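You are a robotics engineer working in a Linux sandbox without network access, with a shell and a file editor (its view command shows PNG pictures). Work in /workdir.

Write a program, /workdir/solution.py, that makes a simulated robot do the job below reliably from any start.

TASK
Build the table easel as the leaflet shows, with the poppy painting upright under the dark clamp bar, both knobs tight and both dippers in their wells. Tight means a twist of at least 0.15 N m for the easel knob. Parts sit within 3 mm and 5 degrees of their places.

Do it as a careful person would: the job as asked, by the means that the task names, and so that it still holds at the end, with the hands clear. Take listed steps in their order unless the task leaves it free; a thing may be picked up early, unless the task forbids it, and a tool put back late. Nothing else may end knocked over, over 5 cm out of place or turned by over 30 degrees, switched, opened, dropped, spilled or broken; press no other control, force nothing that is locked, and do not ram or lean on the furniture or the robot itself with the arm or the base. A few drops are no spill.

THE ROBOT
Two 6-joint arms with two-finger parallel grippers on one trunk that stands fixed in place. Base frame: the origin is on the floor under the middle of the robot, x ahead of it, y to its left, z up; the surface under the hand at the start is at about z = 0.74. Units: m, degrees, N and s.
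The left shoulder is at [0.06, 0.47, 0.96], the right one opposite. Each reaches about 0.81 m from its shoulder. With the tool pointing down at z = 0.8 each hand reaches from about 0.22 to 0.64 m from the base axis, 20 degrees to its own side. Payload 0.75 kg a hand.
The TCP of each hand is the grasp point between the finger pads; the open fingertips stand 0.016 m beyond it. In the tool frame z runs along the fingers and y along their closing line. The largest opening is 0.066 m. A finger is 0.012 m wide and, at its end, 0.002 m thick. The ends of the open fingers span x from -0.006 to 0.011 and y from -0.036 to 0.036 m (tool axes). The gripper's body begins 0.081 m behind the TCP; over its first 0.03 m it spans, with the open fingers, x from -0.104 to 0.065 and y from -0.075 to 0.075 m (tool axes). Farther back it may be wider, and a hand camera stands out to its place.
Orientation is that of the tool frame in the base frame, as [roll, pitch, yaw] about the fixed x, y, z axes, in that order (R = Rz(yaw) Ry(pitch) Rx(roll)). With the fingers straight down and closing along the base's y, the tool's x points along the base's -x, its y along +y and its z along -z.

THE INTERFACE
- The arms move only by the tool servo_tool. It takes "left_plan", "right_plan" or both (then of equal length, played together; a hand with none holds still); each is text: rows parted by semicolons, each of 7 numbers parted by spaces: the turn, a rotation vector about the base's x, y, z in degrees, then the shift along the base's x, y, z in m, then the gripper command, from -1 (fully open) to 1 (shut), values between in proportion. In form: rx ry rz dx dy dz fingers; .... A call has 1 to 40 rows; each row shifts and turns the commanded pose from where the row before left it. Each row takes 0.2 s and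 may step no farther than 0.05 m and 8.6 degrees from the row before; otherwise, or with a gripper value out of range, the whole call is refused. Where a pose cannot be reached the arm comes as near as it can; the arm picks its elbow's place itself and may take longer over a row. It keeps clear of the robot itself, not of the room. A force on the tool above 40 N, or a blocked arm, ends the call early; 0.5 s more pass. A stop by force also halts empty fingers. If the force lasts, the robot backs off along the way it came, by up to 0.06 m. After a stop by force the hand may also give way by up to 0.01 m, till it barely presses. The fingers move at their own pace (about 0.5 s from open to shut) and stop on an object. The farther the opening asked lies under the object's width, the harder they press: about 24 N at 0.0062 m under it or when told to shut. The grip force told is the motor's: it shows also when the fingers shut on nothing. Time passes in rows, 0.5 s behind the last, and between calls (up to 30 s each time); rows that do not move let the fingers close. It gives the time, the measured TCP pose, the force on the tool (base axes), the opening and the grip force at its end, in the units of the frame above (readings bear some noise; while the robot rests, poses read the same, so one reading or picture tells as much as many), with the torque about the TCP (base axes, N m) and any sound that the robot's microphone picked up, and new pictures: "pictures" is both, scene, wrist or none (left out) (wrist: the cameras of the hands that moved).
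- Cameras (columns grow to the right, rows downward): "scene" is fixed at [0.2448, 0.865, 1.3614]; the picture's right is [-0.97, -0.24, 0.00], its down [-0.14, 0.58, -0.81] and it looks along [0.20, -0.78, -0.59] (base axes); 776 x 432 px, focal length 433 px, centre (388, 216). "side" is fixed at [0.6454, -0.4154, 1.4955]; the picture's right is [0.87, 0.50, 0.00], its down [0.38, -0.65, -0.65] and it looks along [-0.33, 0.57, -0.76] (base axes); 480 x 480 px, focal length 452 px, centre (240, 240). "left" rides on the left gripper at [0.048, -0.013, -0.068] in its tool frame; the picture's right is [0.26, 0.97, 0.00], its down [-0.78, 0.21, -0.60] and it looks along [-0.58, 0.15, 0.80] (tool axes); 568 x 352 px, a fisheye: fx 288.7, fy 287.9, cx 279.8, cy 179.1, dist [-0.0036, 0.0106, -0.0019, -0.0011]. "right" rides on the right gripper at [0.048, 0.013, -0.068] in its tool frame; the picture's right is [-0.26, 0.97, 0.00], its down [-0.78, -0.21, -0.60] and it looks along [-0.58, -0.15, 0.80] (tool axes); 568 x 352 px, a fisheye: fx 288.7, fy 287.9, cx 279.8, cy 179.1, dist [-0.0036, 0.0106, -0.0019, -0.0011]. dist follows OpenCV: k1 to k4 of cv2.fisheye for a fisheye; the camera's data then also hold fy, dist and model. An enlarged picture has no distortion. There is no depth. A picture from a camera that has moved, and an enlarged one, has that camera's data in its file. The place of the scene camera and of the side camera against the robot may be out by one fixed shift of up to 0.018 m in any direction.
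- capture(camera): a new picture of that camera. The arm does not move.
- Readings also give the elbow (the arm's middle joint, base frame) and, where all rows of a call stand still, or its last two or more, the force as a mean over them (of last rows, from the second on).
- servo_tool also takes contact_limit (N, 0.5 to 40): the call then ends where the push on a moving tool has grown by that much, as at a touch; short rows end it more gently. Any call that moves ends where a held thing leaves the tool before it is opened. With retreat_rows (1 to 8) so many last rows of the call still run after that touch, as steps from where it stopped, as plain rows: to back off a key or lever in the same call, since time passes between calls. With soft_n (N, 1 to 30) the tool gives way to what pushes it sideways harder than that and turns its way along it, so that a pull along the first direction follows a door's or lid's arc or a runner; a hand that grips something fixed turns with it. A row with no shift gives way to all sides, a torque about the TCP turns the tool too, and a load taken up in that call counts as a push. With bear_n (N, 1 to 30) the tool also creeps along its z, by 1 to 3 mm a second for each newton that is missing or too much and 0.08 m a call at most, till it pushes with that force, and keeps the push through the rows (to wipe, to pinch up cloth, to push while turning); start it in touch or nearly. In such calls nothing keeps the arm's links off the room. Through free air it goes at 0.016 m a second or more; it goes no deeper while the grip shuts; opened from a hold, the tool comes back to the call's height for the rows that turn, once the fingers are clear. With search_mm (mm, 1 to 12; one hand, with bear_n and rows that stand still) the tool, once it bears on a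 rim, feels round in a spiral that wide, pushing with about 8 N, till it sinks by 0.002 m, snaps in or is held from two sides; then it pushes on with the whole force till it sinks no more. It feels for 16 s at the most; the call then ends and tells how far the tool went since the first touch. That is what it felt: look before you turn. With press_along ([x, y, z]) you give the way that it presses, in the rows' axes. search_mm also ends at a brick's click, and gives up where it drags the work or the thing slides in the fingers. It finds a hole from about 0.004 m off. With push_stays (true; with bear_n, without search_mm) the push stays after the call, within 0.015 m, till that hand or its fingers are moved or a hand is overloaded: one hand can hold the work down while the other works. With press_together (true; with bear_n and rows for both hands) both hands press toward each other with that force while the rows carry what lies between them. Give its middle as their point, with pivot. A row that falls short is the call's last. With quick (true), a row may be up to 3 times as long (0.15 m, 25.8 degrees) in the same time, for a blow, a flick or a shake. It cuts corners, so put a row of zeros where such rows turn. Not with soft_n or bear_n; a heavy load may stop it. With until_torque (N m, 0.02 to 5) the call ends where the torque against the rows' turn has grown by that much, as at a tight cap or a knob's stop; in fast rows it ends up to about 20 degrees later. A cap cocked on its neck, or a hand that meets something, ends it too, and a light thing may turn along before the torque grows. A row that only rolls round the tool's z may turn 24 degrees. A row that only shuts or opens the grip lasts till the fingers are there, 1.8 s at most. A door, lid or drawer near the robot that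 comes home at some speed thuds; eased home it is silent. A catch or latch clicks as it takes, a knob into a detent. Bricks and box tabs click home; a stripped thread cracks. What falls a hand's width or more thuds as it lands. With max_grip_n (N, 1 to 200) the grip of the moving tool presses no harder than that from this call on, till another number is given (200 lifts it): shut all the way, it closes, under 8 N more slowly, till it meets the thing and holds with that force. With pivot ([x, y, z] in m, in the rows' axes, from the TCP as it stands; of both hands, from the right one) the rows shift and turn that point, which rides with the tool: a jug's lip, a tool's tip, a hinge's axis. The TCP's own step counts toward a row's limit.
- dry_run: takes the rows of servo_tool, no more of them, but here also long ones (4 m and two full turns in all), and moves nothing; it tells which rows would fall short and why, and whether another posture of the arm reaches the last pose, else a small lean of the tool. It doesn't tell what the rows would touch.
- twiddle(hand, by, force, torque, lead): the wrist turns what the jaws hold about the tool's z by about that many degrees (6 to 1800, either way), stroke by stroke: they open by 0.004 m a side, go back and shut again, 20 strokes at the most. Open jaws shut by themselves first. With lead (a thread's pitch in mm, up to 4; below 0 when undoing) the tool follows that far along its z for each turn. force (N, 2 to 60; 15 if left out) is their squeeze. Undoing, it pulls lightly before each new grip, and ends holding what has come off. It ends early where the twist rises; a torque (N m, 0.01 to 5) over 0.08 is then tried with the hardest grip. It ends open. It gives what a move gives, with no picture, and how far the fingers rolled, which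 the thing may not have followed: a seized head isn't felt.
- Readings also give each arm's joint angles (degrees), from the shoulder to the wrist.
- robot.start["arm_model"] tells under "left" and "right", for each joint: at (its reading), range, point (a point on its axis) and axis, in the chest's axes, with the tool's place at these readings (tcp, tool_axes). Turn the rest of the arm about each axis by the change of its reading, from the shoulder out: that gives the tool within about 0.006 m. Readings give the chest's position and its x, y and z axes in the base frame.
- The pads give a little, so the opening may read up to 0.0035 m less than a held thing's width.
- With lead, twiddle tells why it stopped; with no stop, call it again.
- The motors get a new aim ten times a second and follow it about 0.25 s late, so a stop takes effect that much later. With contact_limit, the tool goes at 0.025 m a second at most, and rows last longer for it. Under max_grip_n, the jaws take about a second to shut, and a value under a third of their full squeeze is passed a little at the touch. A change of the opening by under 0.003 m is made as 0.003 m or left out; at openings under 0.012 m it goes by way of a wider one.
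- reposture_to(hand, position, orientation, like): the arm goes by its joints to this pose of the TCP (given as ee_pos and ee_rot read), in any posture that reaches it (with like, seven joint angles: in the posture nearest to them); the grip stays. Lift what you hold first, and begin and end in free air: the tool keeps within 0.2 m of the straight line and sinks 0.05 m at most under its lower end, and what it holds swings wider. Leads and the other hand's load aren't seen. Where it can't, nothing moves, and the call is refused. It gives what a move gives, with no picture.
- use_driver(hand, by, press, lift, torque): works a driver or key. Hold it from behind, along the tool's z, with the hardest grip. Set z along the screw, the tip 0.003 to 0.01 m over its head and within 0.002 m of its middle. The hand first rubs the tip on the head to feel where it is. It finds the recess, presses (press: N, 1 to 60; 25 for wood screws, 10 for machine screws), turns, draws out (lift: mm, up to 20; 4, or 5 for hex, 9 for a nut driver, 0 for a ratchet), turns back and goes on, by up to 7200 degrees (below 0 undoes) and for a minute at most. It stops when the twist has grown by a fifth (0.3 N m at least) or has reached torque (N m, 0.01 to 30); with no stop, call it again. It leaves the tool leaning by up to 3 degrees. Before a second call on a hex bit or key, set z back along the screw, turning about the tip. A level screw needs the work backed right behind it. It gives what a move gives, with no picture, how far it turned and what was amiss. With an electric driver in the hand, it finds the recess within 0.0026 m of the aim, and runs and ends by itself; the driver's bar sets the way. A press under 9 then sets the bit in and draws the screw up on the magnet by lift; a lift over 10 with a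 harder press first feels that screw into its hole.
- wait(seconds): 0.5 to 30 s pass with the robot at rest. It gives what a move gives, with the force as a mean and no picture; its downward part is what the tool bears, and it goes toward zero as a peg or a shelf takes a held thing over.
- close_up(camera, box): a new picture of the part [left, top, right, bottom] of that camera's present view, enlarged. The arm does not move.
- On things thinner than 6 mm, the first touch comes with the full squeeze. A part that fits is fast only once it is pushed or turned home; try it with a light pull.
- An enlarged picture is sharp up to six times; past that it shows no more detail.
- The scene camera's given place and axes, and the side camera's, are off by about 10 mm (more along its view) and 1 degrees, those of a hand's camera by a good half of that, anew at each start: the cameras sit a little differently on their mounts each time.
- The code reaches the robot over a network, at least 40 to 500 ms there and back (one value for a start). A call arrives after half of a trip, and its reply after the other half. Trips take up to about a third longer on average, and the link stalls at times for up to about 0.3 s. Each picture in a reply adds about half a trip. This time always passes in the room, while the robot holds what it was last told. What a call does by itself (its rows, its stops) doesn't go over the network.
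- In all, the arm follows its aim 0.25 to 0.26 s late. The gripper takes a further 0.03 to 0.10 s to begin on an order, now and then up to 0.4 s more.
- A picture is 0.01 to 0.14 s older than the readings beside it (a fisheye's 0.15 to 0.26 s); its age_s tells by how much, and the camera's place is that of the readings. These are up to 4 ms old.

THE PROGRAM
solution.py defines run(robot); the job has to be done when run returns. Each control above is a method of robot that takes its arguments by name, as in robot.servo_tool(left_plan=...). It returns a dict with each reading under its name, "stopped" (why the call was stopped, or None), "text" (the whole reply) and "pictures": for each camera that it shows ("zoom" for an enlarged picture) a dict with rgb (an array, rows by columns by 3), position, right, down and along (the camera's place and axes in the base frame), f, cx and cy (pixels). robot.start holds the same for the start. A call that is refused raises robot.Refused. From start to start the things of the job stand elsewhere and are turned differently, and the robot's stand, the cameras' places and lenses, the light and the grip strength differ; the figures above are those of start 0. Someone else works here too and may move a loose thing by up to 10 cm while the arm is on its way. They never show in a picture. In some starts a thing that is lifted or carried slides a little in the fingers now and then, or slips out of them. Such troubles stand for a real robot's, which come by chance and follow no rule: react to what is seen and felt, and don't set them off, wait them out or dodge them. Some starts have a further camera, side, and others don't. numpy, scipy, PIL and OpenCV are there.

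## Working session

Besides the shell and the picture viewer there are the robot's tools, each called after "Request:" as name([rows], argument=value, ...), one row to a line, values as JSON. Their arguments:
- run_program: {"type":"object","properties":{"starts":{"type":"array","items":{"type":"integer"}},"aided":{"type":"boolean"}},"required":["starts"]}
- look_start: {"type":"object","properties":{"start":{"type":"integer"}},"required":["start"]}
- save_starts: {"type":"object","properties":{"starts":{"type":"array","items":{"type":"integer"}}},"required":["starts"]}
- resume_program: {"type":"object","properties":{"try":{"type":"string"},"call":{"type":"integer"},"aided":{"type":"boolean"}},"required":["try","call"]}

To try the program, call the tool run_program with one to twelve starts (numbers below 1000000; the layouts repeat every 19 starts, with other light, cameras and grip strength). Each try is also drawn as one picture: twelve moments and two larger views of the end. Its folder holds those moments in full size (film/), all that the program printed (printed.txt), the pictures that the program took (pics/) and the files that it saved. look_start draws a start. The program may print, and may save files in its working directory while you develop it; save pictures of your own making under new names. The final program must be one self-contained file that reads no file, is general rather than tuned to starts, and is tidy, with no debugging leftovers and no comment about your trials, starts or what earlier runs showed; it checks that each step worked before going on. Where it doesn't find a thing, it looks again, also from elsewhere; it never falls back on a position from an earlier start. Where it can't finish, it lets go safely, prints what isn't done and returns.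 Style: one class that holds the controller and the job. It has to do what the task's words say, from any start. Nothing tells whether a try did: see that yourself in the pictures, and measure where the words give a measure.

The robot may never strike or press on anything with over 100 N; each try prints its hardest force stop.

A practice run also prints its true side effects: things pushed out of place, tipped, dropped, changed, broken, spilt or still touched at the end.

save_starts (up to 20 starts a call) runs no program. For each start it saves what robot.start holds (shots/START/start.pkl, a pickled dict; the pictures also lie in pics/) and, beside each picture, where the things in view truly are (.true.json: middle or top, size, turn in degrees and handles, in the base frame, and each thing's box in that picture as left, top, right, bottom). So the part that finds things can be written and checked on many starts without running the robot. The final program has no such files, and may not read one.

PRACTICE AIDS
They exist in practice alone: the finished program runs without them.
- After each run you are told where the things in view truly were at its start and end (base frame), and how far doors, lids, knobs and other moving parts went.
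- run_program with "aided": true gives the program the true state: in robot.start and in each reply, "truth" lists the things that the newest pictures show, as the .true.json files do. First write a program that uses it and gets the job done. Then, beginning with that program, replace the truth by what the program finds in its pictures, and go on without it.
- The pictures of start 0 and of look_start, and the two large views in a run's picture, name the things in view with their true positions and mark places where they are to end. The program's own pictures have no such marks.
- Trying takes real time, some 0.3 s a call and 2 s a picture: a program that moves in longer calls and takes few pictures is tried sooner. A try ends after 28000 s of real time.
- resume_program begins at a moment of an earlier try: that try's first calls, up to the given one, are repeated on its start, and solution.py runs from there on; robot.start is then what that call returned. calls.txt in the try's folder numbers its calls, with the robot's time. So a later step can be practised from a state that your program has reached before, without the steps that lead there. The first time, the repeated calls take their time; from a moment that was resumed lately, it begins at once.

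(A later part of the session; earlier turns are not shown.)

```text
truly, at the start (base frame, m): easel base middle [0.409, -0.049, 0.773], turned -93.0 degrees; easel post middle [0.409, 0.295, 0.773], turned -89.0 degrees; water dipper middle [0.29, -0.26, 0.769], turned -90.0 degrees; easel post middle [0.409, 0.245, 0.773], turned -89.0 degrees; water dipper middle [0.281, -0.389, 0.769], turned -167.0 degrees; easel ledge middle [0.363, -0.305, 0.776], turned -90.0 degrees; poppy painting middle [0.54, -0.305, 0.824], turned -90.0 degrees; easel clamp bar middle [0.459, -0.297, 0.771], turned -63.0 degrees; easel head rail middle [0.41, 0.185, 0.772], turned 1.0 degrees; easel knob middle [0.395, 0.103, 0.758], turned 30.0 degrees; easel knob middle [0.521, 0.118, 0.758], turned -89.0 degrees; easel parts board middle [0.405, -0.305, 0.759], turned -90.0 degrees; easel parts board middle [0.409, 0.205, 0.752], turned -89.0 degrees; red painting shirt middle [0.562, -0.587, 0.762], its own corners (two of the hem, then the upper outer ends) [[0.542, -0.629, 0.741], [0.576, -0.594, 0.762], [0.495, -0.671, 0.743], [0.636, -0.619, 0.741]], the middle of its top edge [0.484, -0.487, 0.744], 24% lying open; easel leaflet middle [0.721, -0.104, 0.873], turned -82.0 degrees
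truly, at the end (base frame, m): easel base middle [0.357, -0.049, 0.773], turned 78.0 degrees; easel post middle [0.343, 0.03, 0.897], turned 168.0 degrees; water dipper middle [0.423, -0.098, 0.769], turned -152.0 degrees; easel post middle [0.312, -0.116, 0.896], turned 168.0 degrees; water dipper middle [0.438, -0.029, 0.769], turned 71.0 degrees; easel ledge middle [0.349, -0.047, 0.815], turned 78.0 degrees; poppy painting middle [0.339, -0.044, 0.893], turned 78.0 degrees; easel clamp bar middle [0.318, -0.042, 0.971], turned 78.0 degrees; easel head rail middle [0.305, -0.038, 1.011], turned -102.0 degrees; easel knob middle [0.319, 0.035, 1.027], turned 44.0 degrees; easel knob middle [0.288, -0.112, 1.026], turned -140.0 degrees
rue [0.35 0.34 2.12 0.49 0.21 0.43]
[881]       settle dipper 1 True 2 made good 6.0 [-0.1 -0.1 -0.1  0.6 -0.5 -0.6]
[883]   load kept [ 0.3  0.2  0.1 -0.6  0.1  1.1] blur 1.3 41.3
[891]       came 12 [-0.3 -0.3  0.2  0.5 -0.3  3.2]
[892]       slid 9 [-0.4 -0.5  0.2  2.5 -1.8  3.7] [-4.1, -3.3, 4.1]
[893]       slid -1 [ 0.1 -0.2  0.2 -0.3  0.5  1.3] [-4.9, -3.9, 4.5]
[895]   load kept [ 0.3  0.2  0.1 -0.6  0.1  1.1] blur 1.6 41.3
[896]       slid -3 [-0.1 -0.2  0.2  1.5 -1.   3.3] [-11.1, -8.6, 3.9]
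[896]   lowered [-0.1 -0.2  0.2  1.5 -1.   0.3] [-11.1, -8.6, 3.9]
[903]   inspect True [0.54 0.44 0.5  0.38 0.37 0.76]
[903]   seated True [ 0.7 -0.1 -0.   0.1 -0.5 -3. ]
== s14 call 903 t=1589 cpu=194
[903] STEP 15 fitting the dipper
[903] pick dipper 2 right skew 0 merit 2.97 [ 1. -3. 37.] [ 0.  0. -1.]
[917]   closed [-0.2  0.2 -0.1 -0.2  0.9 -1.4] [-1.   0.2 -0.  -0.8  0.2 -0.9] 40.8 marks 28
[920]   load kept [-1.   0.2 -0.  -0.8  0.2 -0.9] blur 1.2 40.8
[923]   load kept [-1.   0.2 -0.  -0.8  0.2 -0.9] blur 1.5 40.3
[925]   load kept [-1.   0.2 -0.  -0.8  0.2 -0.9] blur 1.6 40.3
[928]   inspect True [0.63 0.78 1.75 0.88 0.44 0.49]
[931]   inspect True [0.5  0.55 1.74 0.59 0.32 0.46]
[934]   load kept [ 0.4  2.1 -0.  -0.7  0.5 -1.6] blur 1.1 40.3
[938]       came 7 [ 0.  -0.  -0.3 -0.  -0.2 -1.2]
[939]       slid 9 [ 0.1 -0.   0.2 -0.2  0.4 -0.7] [2.2, 2.1, 1.8]
[940]       slid -1 [-0.1  0.1  0.3 -1.  -0.4 -0.3] [1.2, -0.3, 4.4]
[942]   load MOVED [ 0.1 -0.5 -0.  -1.1  0.5 -1.4] blur 1.7 40.3
[943]       slid -3 [-0.1  0.2  0.3 -1.2 -0.8  0.9] [4.9, 4.3, 2.1]
[943]   lowered [-0.1  0.2  0.3 -1.2 -0.8 -2.1] [4.9, 4.3, 2.1]
[950]   inspect True [0.56 0.45 0.5  0.37 0.37 1.03]
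[950]   seated True [ 0.1  0.  -0.   0.1  0.  -2. ]
== s15 call 950 t=1659 cpu=195
ALL DONE

start 51: the program ran to its end; ended at 2629 s after 1214 calls; force stops 0; side effects: none; picture: runs/033_start51/film.png
truly, at the start (base frame, m): easel base middle [0.524, 0.02, 0.773], turned -93.0 degrees; easel post middle [0.511, 0.365, 0.773], turned -90.0 degrees; water dipper middle [0.39, -0.18, 0.769], turned -103.0 degrees; easel post middle [0.511, 0.315, 0.773], turned -90.0 degrees; water dipper middle [0.391, -0.332, 0.769], turned -86.0 degrees; easel ledge middle [0.461, -0.282, 0.776], turned -86.0 degrees; poppy painting middle [0.637, -0.269, 0.824], turned -86.0 degrees; easel clamp bar middle [0.539, -0.276, 0.771], turned -86.0 degrees; easel head rail middle [0.511, 0.255, 0.772], turned 0.0 degrees; easel knob middle [0.496, 0.196, 0.758], turned -41.0 degrees; easel knob middle [0.621, 0.187, 0.758], turned -90.0 degrees; easel parts board middle [0.511, 0.275, 0.752], turned -90.0 degrees; easel parts board middle [0.503, -0.279, 0.759], turned -86.0 degrees
truly, at the end (base frame, m): easel base middle [0.448, 0.035, 0.773], turned -1.0 degrees; easel post middle [0.374, 0.066, 0.897], turned 179.0 degrees; water dipper middle [0.412, -0.038, 0.769], turned -160.0 degrees; easel post middle [0.523, 0.064, 0.897], turned -91.0 degrees; water dipper middle [0.482, -0.039, 0.769], turned -22.0 degrees; easel ledge middle [0.448, 0.043, 0.815], turned -1.0 degrees; poppy painting middle [0.448, 0.052, 0.893], turned -1.0 degrees; easel clamp bar middle [0.449, 0.075, 0.971], turned -1.0 degrees; easel head rail middle [0.449, 0.086, 1.011], turned -2.0 degrees; easel knob middle [0.375, 0.091, 1.027], turned -76.0 degrees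; easel knob middle [0.523, 0.088, 1.027], turned -53.0 degrees
 1.3 40.6
[1129]       slid 4 [-0.2 -0.1 -0.3 -0.1 -0.5  1.4] [1.6, 2.8, 11.5]
[1130]       slid -3 [-0.  -0.2 -0.3  0.  -0.9  7.5] [-4.3, -3.5, 12.3]
[1130]   lowered [-0.  -0.2 -0.3  0.  -0.9  4.2] [-4.3, -3.5, 12.3]
[1137]   inspect False [0.7  0.5  0.5  0.4  0.5  2.59]
[1140]   inspect True [1.49 1.52 2.06 1.32 1.26 2.14]
[1143]   inspect True [0.69 0.74 2.87 1.12 1.84 1.31]
[1146]   inspect True [0.86 0.82 3.5  0.83 2.01 1.19]
[1149]   inspect True [0.92 1.28 4.03 1.42 0.58 1.71]
[1149]   seated False [ 11.1 -10.   -0.2   2.7   1.5   5.4]
[1149] refit dipper 2
[1162]   closed [-0.2 -0.  -0.   0.6 -0.7 -1. ] [ 0.2 -1.1  0.  -0.3  0.6 -1.7] 41.0 marks 28
[1163]       slid 30 [-0.  -0.1  0.   0.9 -0.7 -1.6] [-8.0, -10.1, 0.7]
Setback: the dipper 2 did not sit right
[1177] search []
[1177] searched; lost set()
[1181]   load MOVED [ 0.2 -2.2  0.  -0.3  0.6 -2. ] blur 2.0 40.6
[1183]   load kept [ 0.2 -2.2  0.  -0.3  0.6 -2. ] blur 2.1 40.6
[1186]   inspect True [0.55 0.5  4.42 0.94 0.59 0.76]
[1186]   inspect False [0.55 0.5  4.42 0.94 0.59 0.76]
[1189]   inspect True [0.41 0.46 4.42 0.59 0.32 0.51]
[1191]       settle dipper 2 True 2 made good 8.1 [ 0.1 -0.3  0.2  1.2 -0.4 -0.3]
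[1193]   load kept [ 2.8 -0.2 -0.3  0.4 -0.6 -4.9] blur 2.0 40.6
[1201]       came 12 [-0.1  0.1 -0.1  0.4  0.1  0.6]
[1202]       slid 9 [-0.   0.  -0.1  0.3 -0.6  0.7] [1.5, 2.4, 2.0]
[1203]       slid -1 [-0.   0.  -0.4  0.2 -1.   1. ] [1.0, 1.6, 3.7]
[1205]   load kept [ 2.8 -0.2 -0.3  0.4 -0.6 -4.9] blur 2.0 40.6
[1206]       slid -3 [0.  0.1 0.  0.5 0.8 2.8] [-3.5, -4.9, 4.2]
[1206]   lowered [ 0.   0.1  0.   0.5  0.8 -0.2] [-3.5, -4.9, 4.2]
[1213]   inspect True [0.49 0.41 0.5  0.35 0.33 0.84]
[1213]   seated True [-1.  -0.2  0.  -0.1  0.7 -0.5]
== s15 call 1213 t=2620 cpu=173
ALL DONE

start 52: the program ran to its end; ended at 2144 s after 1101 calls; force stops 1, the hardest at 40 N; side effects: none; picture: runs/033_start52/film.png
truly, at the start (base frame, m): easel base middle [0.563, 0.055, 0.773], turned -94.0 degrees; easel post middle [0.543, 0.403, 0.773], turned -85.0 degrees; water dipper middle [0.452, -0.141, 0.769], turned -96.0 degrees; easel post middle [0.548, 0.353, 0.773], turned -85.0 degrees; water dipper middle [0.443, -0.231, 0.769], turned -96.0 degrees; easel ledge middle [0.52, -0.193, 0.776], turned -96.0 degrees; poppy painting middle [0.696, -0.21, 0.824], turned -96.0 degrees; easel clamp bar middle [0.578, -0.194, 0.771], turned 86.0 degrees; easel head rail middle [0.552, 0.293, 0.772], turned 5.0 degrees; easel knob middle [0.554, 0.23, 0.758], turned 115.0 degrees; easel knob middle [0.668, 0.235, 0.758], turned -85.0 degrees; easel parts board middle [0.562, -0.197, 0.759], turned -96.0 degrees
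truly, at the end (base frame, m): easel base middle [0.442, 0.061, 0.773], turned 0.0 degrees; easel post middle [0.517, 0.091, 0.896], turned -180.0 degrees; water dipper middle [0.408, -0.013, 0.769], turned 34.0 degrees; easel post middle [0.367, 0.091, 0.896], turned 179.0 degrees; water dipper middle [0.478, -0.012, 0.769], turned 38.0 degrees; easel ledge middle [0.442, 0.07, 0.815], turned 0.0 degrees; poppy painting middle [0.443, 0.079, 0.893], turned 0.0 degrees; easel clamp bar middle [0.442, 0.101, 0.971], turned 0.0 degrees; easel head rail middle [0.441, 0.113, 1.011], turned 0.0 degrees; easel knob middle [0.517, 0.115, 1.027], turned 92.0 degrees; easel knob middle [0.367, 0.115, 1.027], turned -33.0 degrees
46]
[1032]       settle dipper 2 True 2 made good 8.0 [-0.2 -0.1 -0.   0.9 -1.4 -0.6]
[1034]   load kept [-1.3 -2.3 -0.5  0.7  0.2 -1.5] blur 1.3 40.8
[1038]       came 8 [ 0.1 -0.   0.   0.3  0.4  1.7]
[1039]       slid 9 [-0.2  0.2  0.1 -0.8 -0.5 -1.4] [2.1, 1.0, 2.5]
[1040]       slid -1 [ 0.  -0.  -0.  -0.1 -0.3  0.2] [2.4, 2.7, 2.4]
[1042]   load kept [-1.3 -2.3 -0.5  0.7  0.2 -1.5] blur 1.4 40.8
[1043]       slid -3 [ 0.1 -0.1 -0.2  0.2 -0.2  1.6] [-3.1, -4.5, 4.9]
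[1043]   lowered [ 0.1 -0.1 -0.2  0.2 -0.2 -1.4] [-3.1, -4.5, 4.9]
[1050]   inspect True [0.44 0.39 0.5  0.39 0.32 0.47]
[1050]   seated True [ 0.   0.4  0.   0.1  0.4 -0.5]
== s14 call 1050 t=2036 cpu=231
[1050] STEP 15 fitting the dipper
[1050] pick dipper 1 right skew 0 merit 2.86 [ 4.  1. 36.] [-0.17 -0.04 -0.98]
[1065]   closed [ 0.2 -0.  -0.2  0.5 -0.2 -1.5] [-0.5 -0.1 -0.1  1.3 -0.1 -2.5] 41.0 marks 29
[1068]   load kept [-0.5 -0.1 -0.1  1.3 -0.1 -2.5] blur 1.1 41.0
[1072]   load MOVED [-0.7 -1.  -0.1  1.4 -0.  -1.9] blur 1.4 40.8
[1074]   load kept [-0.7 -1.  -0.1  1.4 -0.  -1.9] blur 1.4 40.8
[1077]   inspect True [0.53 0.59 1.94 0.54 0.57 0.48]
[1080]   inspect True [0.36 0.45 1.94 0.4  0.33 0.42]
[1083]   load kept [-0.5 -0.  -0.1  1.3  0.  -2.4] blur 1.1 40.8
[1087]       came 7 [-0.1  0.   0.2 -0.6 -0.3 -2.4]
[1088]       slid 9 [-0.1 -0.   0.2 -0.3 -0.4 -2.3] [1.1, 1.4, 2.2]
[1089]       slid -1 [ 0.1 -0.1 -0.  -0.2  0.4  1.1] [0.1, -0.5, 8.9]
[1091]   load kept [-0.5 -0.  -0.1  1.3  0.  -2.4] blur 1.1 40.8
[1092]       slid -3 [ 0.3 -0.3  0.   0.2  0.9  3.1] [-6.2, -7.4, 6.6]
[1092]   lowered [ 0.3 -0.3  0.   0.2  0.9  0.1] [-6.2, -7.4, 6.6]
[1099]   inspect True [0.47 0.38 0.5  0.38 0.32 0.54]
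[1099]   seated True [-0.2 -0.3  0.  -0.   0.2  0.3]
== s15 call 1099 t=2128 cpu=233
ALL DONE

start 54: the program ran to its end; ended at 1265 s after 559 calls; force stops 0; side effects: none; picture: runs/033_start54/film.png
truly, at the start (base frame, m): easel base middle [0.593, -0.058, 0.773], turned -91.0 degrees; easel post middle [0.556, 0.304, 0.773], turned -90.0 degrees; water dipper middle [0.438, -0.225, 0.769], turned -46.0 degrees; easel post middle [0.557, 0.254, 0.773], turned -90.0 degrees; water dipper middle [0.451, -0.361, 0.769], turned -85.0 degrees; easel ledge middle [0.52, -0.31, 0.776], turned -85.0 degrees; poppy painting middle [0.696, -0.295, 0.824], turned -85.0 degrees; easel clamp bar middle [0.598, -0.303, 0.771], turned -85.0 degrees; easel head rail middle [0.557, 0.194, 0.772], turned 0.0 degrees; easel knob middle [0.524, 0.149, 0.758], turned 75.0 degrees; easel knob middle [0.667, 0.127, 0.758], turned -90.0 degrees; easel parts board middle [0.562, -0.306, 0.759], turned -85.0 degrees; easel parts board middle [0.557, 0.214, 0.752], turned -90.0 degrees
truly, at the end (base frame, m): easel base middle [0.46, -0.017, 0.773], turned 0.0 degrees; easel post middle [0.535, 0.013, 0.896], turned -90.0 degrees; water dipper middle [0.443, -0.223, 0.769], turned -47.0 degrees; easel post middle [0.385, 0.013, 0.896], turned 180.0 degrees; water dipper middle [0.454, -0.359, 0.769], turned -86.0 degrees; easel ledge middle [0.46, -0.01, 0.815], turned 0.0 degrees; poppy painting middle [0.715, -0.305, 0.783], turned -83.0 degrees; easel clamp bar middle [0.602, -0.304, 0.771], turned -86.0 degrees; easel head rail middle [0.557, 0.194, 0.772], turned 0.0 degrees; easel knob middle [0.524, 0.149, 0.758], turned 75.0 degrees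; easel knob middle [0.667, 0.127, 0.758], turned -90.0 degrees
erit 0.04 [  5.  -0. 145.] [-0.34  0.   -0.94]
[306]       settle right True 4 made good 5.6 [ 0.2  0.2 -0.2  1.3 -0.8  0.6]
[317]   closed [26.2 -0.1 -0.3  0.7  3.9  0.4] [25.2  0.2  0.4  0.7  3.9 -0.3] 13.3 marks 22
  !! call 318 servo_tool stopped in row 13 (right hand): the held thing left the tool; the commanded pose is now the measured one []
Setback: the painting slipped out of the fingers
[328]    unregistered scene 328
[334] search ['painting', 'clamp bar', 'dipper 1']
[334]    found painting 0.10  [ 670. -341.  823.] up [ 0. -0.  1.] yaw -75 6
[334]    found clamp bar 0.52  [ 601. -308.  771.] up [0. 0. 1.] yaw -86 6
[352]    found painting 0.12  [ 668. -320.  824.] up [-0.01  0.    1.  ] yaw 96 10
[368]    found painting 0.11  [ 668. -320.  824.] up [-0.01 -0.    1.  ] yaw 96 14
[385]    found painting 0.10  [ 670. -321.  824.] up [-0.01 -0.    1.  ] yaw 96 18
[402]    found painting 0.10  [ 669. -321.  824.] up [-0.01 -0.    1.  ] yaw 96 22
[402] searched; lost {'painting'}
Setback: the painting was not found
[417] search ['painting']
[417]    found painting 0.12  [ 670. -340.  824.] up [0.01 0.   1.  ] yaw -83 6
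[433]    found painting 0.12  [ 670. -335.  824.] up [0.01 0.   1.  ] yaw 95 10
[481] searched; lost {'painting'}
Setback: the painting was not found
[496] search ['right board', 'painting']
[496]    found painting 0.11  [ 662. -342.  824.] up [-0.01 -0.    1.  ] yaw 108 6
[512]    found painting 0.13  [ 673. -351.  825.] up [ 0.01 -0.   -1.  ] yaw -82 10
[530]    found painting 0.12  [ 673. -350.  825.] up [ 0.01 -0.   -1.  ] yaw -82 14
[544]    found painting 0.11  [ 675. -363.  825.] up [ 0.01 -0.   -1.  ] yaw -82 18
[559] searched; lost {'painting'}
Setback: the painting was not found
== s9 call 559 t=1265 cpu=253
NOT DONE fitting the painting

start 55: the program ran to its end; ended at 1284 s after 561 calls; force stops 0; side effects: none; picture: runs/033_start55/film.png
truly, at the start (base frame, m): easel base middle [0.492, 0.001, 0.773], turned 74.0 degrees; easel post middle [0.505, 0.345, 0.773], turned -90.0 degrees; water dipper middle [0.408, -0.171, 0.769], turned -8.0 degrees; easel post middle [0.505, 0.295, 0.773], turned -90.0 degrees; water dipper middle [0.415, -0.291, 0.769], turned 20.0 degrees; easel ledge middle [0.477, -0.276, 0.776], turned -88.0 degrees; poppy painting middle [0.653, -0.27, 0.824], turned -88.0 degrees; easel clamp bar middle [0.561, -0.269, 0.771], turned -71.0 degrees; easel head rail middle [0.505, 0.235, 0.772], turned 0.0 degrees; easel knob middle [0.501, 0.193, 0.758], turned 163.0 degrees; easel knob middle [0.615, 0.167, 0.758], turned -90.0 degrees; easel parts board middle [0.518, -0.275, 0.759], turned -88.0 degrees; easel parts board middle [0.505, 0.255, 0.752], turned -90.0 degrees
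truly, at the end (base frame, m): easel base middle [0.445, -0.019, 0.773], turned 75.0 degrees; easel post middle [0.397, -0.085, 0.896], turned 165.0 degrees; water dipper middle [0.41, -0.171, 0.769], turned -8.0 degrees; easel post middle [0.435, 0.061, 0.896], turned 165.0 degrees; water dipper middle [0.418, -0.292, 0.769], turned 20.0 degrees; easel ledge middle [0.438, -0.018, 0.815], turned 75.0 degrees; poppy painting middle [0.694, -0.275, 0.772], turned -80.0 degrees; easel clamp bar middle [0.565, -0.268, 0.771], turned -71.0 degrees; easel head rail middle [0.505, 0.235, 0.772], turned 0.0 degrees; easel knob middle [0.501, 0.193, 0.758], turned 163.0 degrees; easel knob middle [0.615, 0.167, 0.758], turned -90.0 degrees
: the held thing left the tool; the commanded pose is now the measured one []
Setback: the painting slipped out of the fingers
[338] search ['painting', 'dipper 1']
[338]    found painting 0.10  [ 629. -298.  824.] up [ 0.  0. -1.] yaw 101 6
[352]    found painting 0.09  [ 629. -298.  824.] up [ 0. -0. -1.] yaw 101 10
[367]    found painting 0.10  [ 628. -298.  824.] up [ 0. -0. -1.] yaw 100 14
[384]    found painting 0.11  [ 628. -291.  824.] up [ 0. -0. -1.] yaw -83 18
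[400]    found painting 0.11  [ 630. -299.  824.] up [ 0. -0. -1.] yaw -82 22
[400] searched; lost {'painting'}
Setback: the painting was not found
[415] search ['painting', 'dipper 1']
[415]    found painting 0.06  [ 633. -176.  824.] up [ 0.01  0.   -1.  ] yaw 81 6
[415]    found dipper 1 0.58  [ 415. -296.  769.] up [0. 0. 1.] yaw -53 6
[429]    found painting 0.11  [ 630. -297.  825.] up [ 0.01 -0.   -1.  ] yaw 101 10
[447]    found painting 0.11  [ 628. -289.  825.] up [ 0.01 -0.   -1.  ] yaw -79 14
[462]    found painting 0.12  [ 628. -290.  825.] up [ 0.01 -0.   -1.  ] yaw -81 18
[478]    found painting 0.11  [ 627. -291.  825.] up [ 0.01 -0.   -1.  ] yaw -82 22
[478] searched; lost {'painting'}
Setback: the painting was not found
[493] search ['painting']
[493]    found painting 0.08  [ 625. -246.  826.] up [ 0.01 -0.   -1.  ] yaw -86 6
[509]    found painting 0.09  [ 656. -205.  826.] up [-0.01 -0.    1.  ] yaw -83 10
[525]    found painting 0.11  [ 632. -303.  826.] up [ 0.01 -0.   -1.  ] yaw -81 14
[543]    found painting 0.11  [ 631. -303.  826.] up [ 0.01 -0.   -1.  ] yaw -82 18
[561]    found painting 0.11  [ 631. -303.  826.] up [ 0.01 -0.   -1.  ] yaw -82 22
[561] searched; lost {'painting'}
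Setback: the painting was not found
== s9 call 561 t=1284 cpu=243
NOT DONE fitting the painting

start 56: the program ran to its end; ended at 1789 s after 931 calls; force stops 0; side effects: none; picture: runs/033_start56/film.png
truly, at the start (base frame, m): easel base middle [0.421, 0.155, 0.773], turned -100.0 degrees; easel post middle [0.389, 0.534, 0.773], turned -82.0 degrees; water dipper middle [0.285, -0.01, 0.769], turned -177.0 degrees; easel post middle [0.396, 0.484, 0.773], turned -82.0 degrees; water dipper middle [0.286, -0.091, 0.769], turned -48.0 degrees; easel ledge middle [0.361, -0.102, 0.776], turned -94.0 degrees; poppy painting middle [0.538, -0.115, 0.824], turned -94.0 degrees; easel clamp bar middle [0.439, -0.108, 0.771], turned -94.0 degrees; easel head rail middle [0.404, 0.425, 0.772], turned 8.0 degrees; easel knob middle [0.479, 0.355, 0.758], turned -86.0 degrees; easel knob middle [0.523, 0.373, 0.758], turned -82.0 degrees; easel parts board middle [0.403, -0.105, 0.759], turned -94.0 degrees; easel parts board middle [0.401, 0.444, 0.752], turned -82.0 degrees; easel leaflet middle [0.73, 0.154, 0.873], turned -84.0 degrees
truly, at the end (base frame, m): easel base middle [0.307, 0.19, 0.773], turned -90.0 degrees; easel post middle [0.337, 0.116, 0.896], turned -180.0 degrees; water dipper middle [0.233, 0.224, 0.769], turned 114.0 degrees; easel post middle [0.337, 0.265, 0.896], turned -180.0 degrees; water dipper middle [0.233, 0.155, 0.769], turned -78.0 degrees; easel ledge middle [0.315, 0.19, 0.815], turned -90.0 degrees; poppy painting middle [0.324, 0.191, 0.893], turned -90.0 degrees; easel clamp bar middle [0.347, 0.19, 0.971], turned -90.0 degrees; easel head rail middle [0.359, 0.191, 1.011], turned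 -90.0 degrees; easel knob middle [0.362, 0.116, 1.026], turned -61.0 degrees; easel knob middle [0.361, 0.265, 1.027], turned 93.0 degrees; easel parts board middle [0.401, 0.444, 0.752], turned -82.0 degrees
3, 2.3, 16.6]
[839]   lowered [ 0.4 -0.3  0.3  1.1  0.8 -0.4] [-3.3, 2.3, 16.6]
[847]   inspect True [0.47 0.39 0.5  0.39 0.32 0.55]
[847]   seated True [ 0.   0.2 -0.   0.2  0.1 -1.3]
== s14 call 847 t=1600 cpu=163
[847] STEP 15 fitting the dipper
[847] pick dipper 2 left skew 0 merit 2.35 [ 4. -0. 36.] [-0.17  0.   -0.98]
[857]       settle left True 4 made good 13.2 [-0.1  0.1  0.   0.8 -1.   1.2]
[863]       settle left False 4 made good 11.2 [ 0.1 -0.2 -0.3 -0.8  0.4  4.5]
[866]   closed [-0.1  0.2  0.3  0.8 -0.4 -4.5] [-1.5  0.6 -0.3  1.  -0.4 -4.8] 41.4 marks 26
[869]   load kept [-1.5  0.6 -0.3  1.  -0.4 -4.8] blur 1.0 41.4
[869] set down [526. 492. 748.] -60
[874]   load kept [-1.5  0.6 -0.3  1.  -0.4 -4.8] blur 1.2 41.4
[880] pick dipper 2 left skew 0 merit 2.91 [-1.  3. 37.] [-0. -0. -1.]
[892]   closed [-0.3 -0.2  0.   0.6  0.7 -0.9] [-0.2 -0.8 -0.   1.  -0.  -1.2] 41.0 marks 39
[895]   load kept [-0.2 -0.8 -0.   1.  -0.  -1.2] blur 0.9 41.0
[899]   load kept [-0.2 -0.8 -0.   1.  -0.  -1.2] blur 1.0 40.7
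[901]   load kept [-0.2 -0.8 -0.   1.  -0.  -1.2] blur 1.1 40.7
[904]   inspect True [0.51 0.5  1.74 0.74 0.33 0.27]
[907]   inspect True [0.38 0.41 1.74 0.5  0.29 0.25]
[909]   load kept [-0.6 -1.1 -0.   1.  -0.1 -1. ] blur 0.9 40.7
[917]       came 10 [ 0.1  0.1 -0.1 -0.1  0.1 -1. ]
[918]       slid 9 [ 0.1  0.1 -0.1 -0.5  0.1 -0.5] [0.4, -2.1, 3.0]
[919]       slid -1 [ 0.1  0.  -0.1 -1.  -0.1  0.6] [0.0, 0.2, 9.4]
[921]   load kept [-0.6 -1.1 -0.   1.  -0.1 -1. ] blur 1.0 40.7
[922]       slid -3 [-0.1 -0.1 -0.1 -0.6  0.1  2.4] [-4.7, 7.4, 10.4]
[922]   lowered [-0.1 -0.1 -0.1 -0.6  0.1 -0.6] [-4.7, 7.4, 10.4]
[930]   inspect True [0.45 0.37 0.5  0.38 0.32 0.48]
[930]   seated True [-0.1  0.1  0.   0.1  0.2 -0.1]
== s15 call 930 t=1783 cpu=173
ALL DONE
```

```bash
cd /workdir && for k in 54 55; do echo "== $k"; grep -n -A14 "STEP 9" runs/033_start$k/printed.txt | cut -c1-220; done; cat src/70_handling.py
```

```text
== 54
116:[298] STEP 9 fitting the painting
117-[298] pick painting right skew -26 merit 0.04 [  5.  -0. 145.] [-0.34  0.   -0.94]
118-[306]       settle right True 4 made good 5.6 [ 0.2  0.2 -0.2  1.3 -0.8  0.6]
119-[317]   closed [26.2 -0.1 -0.3  0.7  3.9  0.4] [25.2  0.2  0.4  0.7  3.9 -0.3] 13.3 marks 22
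120-  !! call 318 servo_tool stopped in row 13 (right hand): the held thing left the tool; the commanded pose is now the measured one []
121-Setback: the painting slipped out of the fingers
122-[328]    unregistered scene 328
123-[334] search ['painting', 'clamp bar', 'dipper 1']
124-[334]    found painting 0.10  [ 670. -341.  823.] up [ 0. -0.  1.] yaw -75 6
125-[334]    found clamp bar 0.52  [ 601. -308.  771.] up [0. 0. 1.] yaw -86 6
126-[352]    found painting 0.12  [ 668. -320.  824.] up [-0.01  0.    1.  ] yaw 96 10
127-[368]    found painting 0.11  [ 668. -320.  824.] up [-0.01 -0.    1.  ] yaw 96 14
128-[385]    found painting 0.10  [ 670. -321.  824.] up [-0.01 -0.    1.  ] yaw 96 18
129-[402]    found painting 0.10  [ 669. -321.  824.] up [-0.01 -0.    1.  ] yaw 96 22
130-[402] searched; lost {'painting'}
== 55
119:[304] STEP 9 fitting the painting
120-[304] pick painting right skew 26 merit 1.72 [ -4.   0. 145.] [ 0.17 -0.   -0.98]
121-[316]       settle right True 5 made good 7.1 [ 0.  -0.   0.1 -0.3 -0.8 -1.3]
122-[321]   closed [-26.    0.1  -0.1   0.3  -3.6   2.3] [-25.3  -0.   -1.1  -0.8  -3.1   3.6] 9.6 marks None
123-  !! call 322 servo_tool stopped in row 13 (right hand): the held thing left the tool; the commanded pose is now the measured one []
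124-Setback: the painting slipped out of the fingers
125-[338] search ['painting', 'dipper 1']
126-[338]    found painting 0.10  [ 629. -298.  824.] up [ 0.  0. -1.] yaw 101 6
127-[352]    found painting 0.09  [ 629. -298.  824.] up [ 0. -0. -1.] yaw 101 10
128-[367]    found painting 0.10  [ 628. -298.  824.] up [ 0. -0. -1.] yaw 100 14
129-[384]    found painting 0.11  [ 628. -291.  824.] up [ 0. -0. -1.] yaw -83 18
130-[400]    found painting 0.11  [ 630. -299.  824.] up [ 0. -0. -1.] yaw -82 22
131-[400] searched; lost {'painting'}
132-Setback: the painting was not found
133-[415] search ['painting', 'dipper 1']
    # ------------------------------------------------------------ handling

    def in_hand(self, name, doubt):
        """A doubt in the frame of the hand that holds a thing, as a doubt of the thing."""
        A = adjoint(inverse(self.frames[name].T))
        return A @ doubt @ A.T

    def check_hold(self, hand):
        arm = self.arms[hand]
        if arm.load and arm.opening < max(arm.width - 8, 1):
            name, arm.load = arm.load, None
            self.add(name, 'table', shift(z=-TABLE_HEIGHT), SHOVED)
            self.lost.add(name)
            require(False, f'the {name} slipped out of the fingers')

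    def mark_load(self, hand, view):
        """Notes where the load's edges show in the hand's own camera."""
        arm = self.arms[hand]
        line, arm.marks = self.outline_in(view, arm.load), None
        if len(line.uv):
            offset, strength = edges_across(view.tones, line, 4)
            line.uv += offset[:, :1] * line.normal
            line.slopes = line.slopes @ adjoint(inverse(self.frames[arm.load].T))
            sharp = strength[:, 0] > .4
            arm.marks = Record(**{key: value[sharp] for key, value in vars(line).items()}) if sharp.sum() > 15 else None

    def track_load(self, hand, view, slack):
        """Finds the marked edges again and moves the load with them. Tells whether they were found."""
        arm, root = self.arms[hand], np.linalg.cholesky(SLIDE)
        offset, strength = edges_across(view.tones, arm.marks, 30)
        tries = np.r_[np.zeros((1, 6)), self.random.normal(size=(40, 6))]
        slide, rest, fits = pull_onto_edges(arm.marks.slopes @ root, arm.marks.scale, offset, strength, tries[0], tries, np.geomspace(1.2, .2, 9))
        still = (strength * np.exp(-.5 * (offset / np.maximum(.2 * arm.marks.scale, .8)[:, None]) ** 2)).max(1) > .2
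        moved = fits.sum() > 1.05 * still.sum() + 2
        if (fits if moved else still).mean() < (.7 if moved else .5):
            return False
        self.loosen(arm.load, self.in_hand(arm.load, root @ rest @ root.T * (2 if moved else slack ** 2)))
        if moved:
            self.frames[arm.load].T = twist(root @ slide) @ self.frames[arm.load].T
            self.mark_load(hand, view)
        return True

    def measure_load(self, hand, view):
        name = self.arms[hand].load
        self.arms[hand].marks = None
        if self.sight(hand, name, self.in_hand(name, spread([4, 20, 4], [10, 1, 10], GRIP_POINT)), view=view):
            self.mark_load(hand, view)

    def check_load(self, hand, slack=.7):
        """Looks whether the load has slid in the fingers, and if so how far."""
        arm = self.arms[hand]
        if arm.skewed:
            return self.close_on(arm.skewed)
        view = self.snap(hand)
        tracked = arm.marks and self.track_load(hand, view, slack)
        if not tracked:
            self.loosen(arm.load, self.in_hand(arm.load, SLIDE * slack ** 2))
        if not tracked or self.blur(arm.load, hand) > 8:
            self.measure_load(hand, view)

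    def close_on(self, plan, force=FIRM):
        """Shuts the fingers. They centre the thing and square it as far as it gives way; along the pads it stays where it was."""
        hand, name, arm, skew = plan.hand, plan.name, self.arms[plan.hand], abs(plan.skew)
        off = untwist(self.relative(name, hand) @ plan.grip) * [0, 1, 0, 1, 0, 1]
        self.set_fingers(hand, 0, force)
        view = self.snap(hand)
        arm.skewed = plan if force < FIRM or skew and arm.opening > plan.width + 1 else None
        if not max(plan.width - 5, 1) < arm.opening < plan.width + 5 + skew / 3:
            self.set_fingers(hand, plan.width + GAP + skew / 3)
            self.back_off(hand)
            self.lost.update([] if self.frames[name].parent in HANDS else [name])
            require(False, f'the fingers missed the {name}')
        arm.load, arm.width = name, plan.width
        left = np.sign(plan.skew) * np.clip(np.arctan2(arm.opening - plan.width + 1, 16) / DEG, 0, skew)
        self.add(name, hand, twist(off) @ inverse(plan.grip @ skewed(left)), np.zeros((6, 6)))
        self.loosen(name, self.in_hand(name, spread([1.5 + min(skew / 4, 3), 2, 1.5 + skew / 8], [1.5, .5, 1.5], GRIP_POINT)))
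        self.measure_load(hand, view)

    def release(self, hand):
        arm = self.arms[hand]
        arm.load = None
        self.set_fingers(hand, arm.width + GAP)

    def back_off(self, hand):
        self.glide(hand, self.place(hand) @ shift(z=-BACK_OFF), 6)

    def approach(self, hand, name, tool, opening):
        """Brings the open fingers round a thing and makes sure on the way that it still is where it was seen."""
        planned, built_in = self.place(name), name in self.things('base')
        self.tried[name, hand].append(tails(planned @ tool))
        require(self.room(hand, self.joints(hand)[None])[0] > 25 or self.park(hand), f'the {hand} hand could not get clear')
        self.set_fingers(hand, opening)
        self.move_to(hand, planned @ tool @ shift(z=-BACK_OFF))
        for back, tolerance in ((20, [1, 1, 1, 2, 1.5, 4]), (0, [.8, .8, .8, 1.5, 1, 1.5])):
            self.loosen(name, spread([.2, .2, .5], [1, 1, .3]))
            if not self.sight(hand, name, *((SHOVED, 'base') if built_in else (spread([3, 3, 5], [8, 8, 3]),))):
                self.lost.update([] if self.frames[name].parent in HANDS else [name])
                self.glide(hand, planned @ tool @ shift(z=-BACK_OFF))
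                require(False, f'the {name} is not where it was seen')
            if back and np.linalg.norm(((self.place(name) - planned) @ tool)[:3, 3]) > 10:
                self.move_to(hand, self.place(name) @ tool @ shift(z=-BACK_OFF))
            goal = self.place(name) @ tool @ shift(z=-back)
            if not self.settle(hand, hand, goal, tolerance, 5) and np.abs(step_between(goal, self.place(hand))).max() > 6:
                self.back_off(hand)
                require(False, f'the fingers could not get round the {name}')

    def grasp(self, plan):
        """A skewed grip is gentle till the thing has been raised, since it would jam the thing in its holder."""
        self.approach(plan.hand, plan.name, plan.grip @ skewed(plan.skew), plan.width + GAP + abs(plan.skew) / 3)
        self.close_on(plan, GENTLE if plan.skew else FIRM)

    def pick_up(self, plan):
        self.park(OTHER[plan.hand])
        self.grasp(plan)
        self.lift(plan.hand)

    def lift(self, hand):
        """Raises the load, and raises it further while that frees it from what is round it."""
        for rise in (LIFT, 18, 18):
            tools = shift(z=[0, rise]) @ self.place(hand)
            here, there = self.room(hand, self.postures(hand, tools)[0])
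            if rise < LIFT and not self.arms[hand].skewed and (here > 26 or there < here + 3):
                break
            self.glide(hand, tools[1], 4)
            self.check_load(hand)

    def hand_over(self, giver, plan):
        self.park(plan.hand)
        self.move_to(giver, plan.place @ self.relative(giver, plan.name))
        self.check_load(giver)
        self.grasp(plan)
        self.release(giver)
        self.back_off(giver)
        self.park(giver)
        self.check_load(plan.hand)

    def set_down(self, hand, place):
        """Stands the load on the table or a board."""
        name = self.arms[hand].load
        self.park(OTHER[hand])
        self.move_to(hand, shift(z=LIFT) @ place @ self.relative(hand, name))
        self.check_load(hand)
        self.settle(hand, name, shift(z=12) @ place, [1, 1, 1, 2, 2, 3])
        self.glide(hand, shift(z=-4) @ place @ self.relative(hand, name), 3, touching=True)
        self.add(name, 'table', inverse(self.place('table')) @ place, spread(.5, 3) if name != 'base' else spread([.1, .1, 2], [3, 3, .2]))
        self.release(hand)
        self.back_off(hand)
        if not self.sight(hand, name, SHOVED):
            self.lost.add(name)
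            require(False, f'the {name} does not stand where it was put')

    def bring(self, kind, seat):
        """Fetches a part, unless a hand has it already, and changes the grip till it can seat the part."""
        for _ in range(5):
            target = self.place('base') @ seat
            if not self.named(kind, HANDS):
                require(self.named(kind, ['table']), f'the {kind} was not found')
                plan = self.plan_fetch(self.named(kind, ['table']), target)
                require(plan, f'no grip can bring the {kind} to its place')
                self.pick_up(plan)
            name = self.named(kind, HANDS)[0]
            hand = self.frames[name].parent
            grip, width = self.relative(hand, name), self.arms[hand].width
            merit = self.rate_seating(hand, name, target, grip[None], np.array([width]))
            if merit.max() > -np.inf:
                self.relabel(name, inverse(PARTS[kind].twins[np.argmax(merit)]))
                return hand, name
            puts = {either: self.rate_grips(either, name, target) for either in HANDS}
            passing = self.plan_passing(hand, name, grip, width, puts)
            if passing:
                self.hand_over(hand, passing)
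            else:
                relay = self.plan_relay(hand, name, grip, width, puts)
                require(relay, f'the grip on the {name} cannot be changed for one that seats it')
                self.set_down(hand, relay.place)
        require(False, f'the {kind} never came into a grip that seats it')
```

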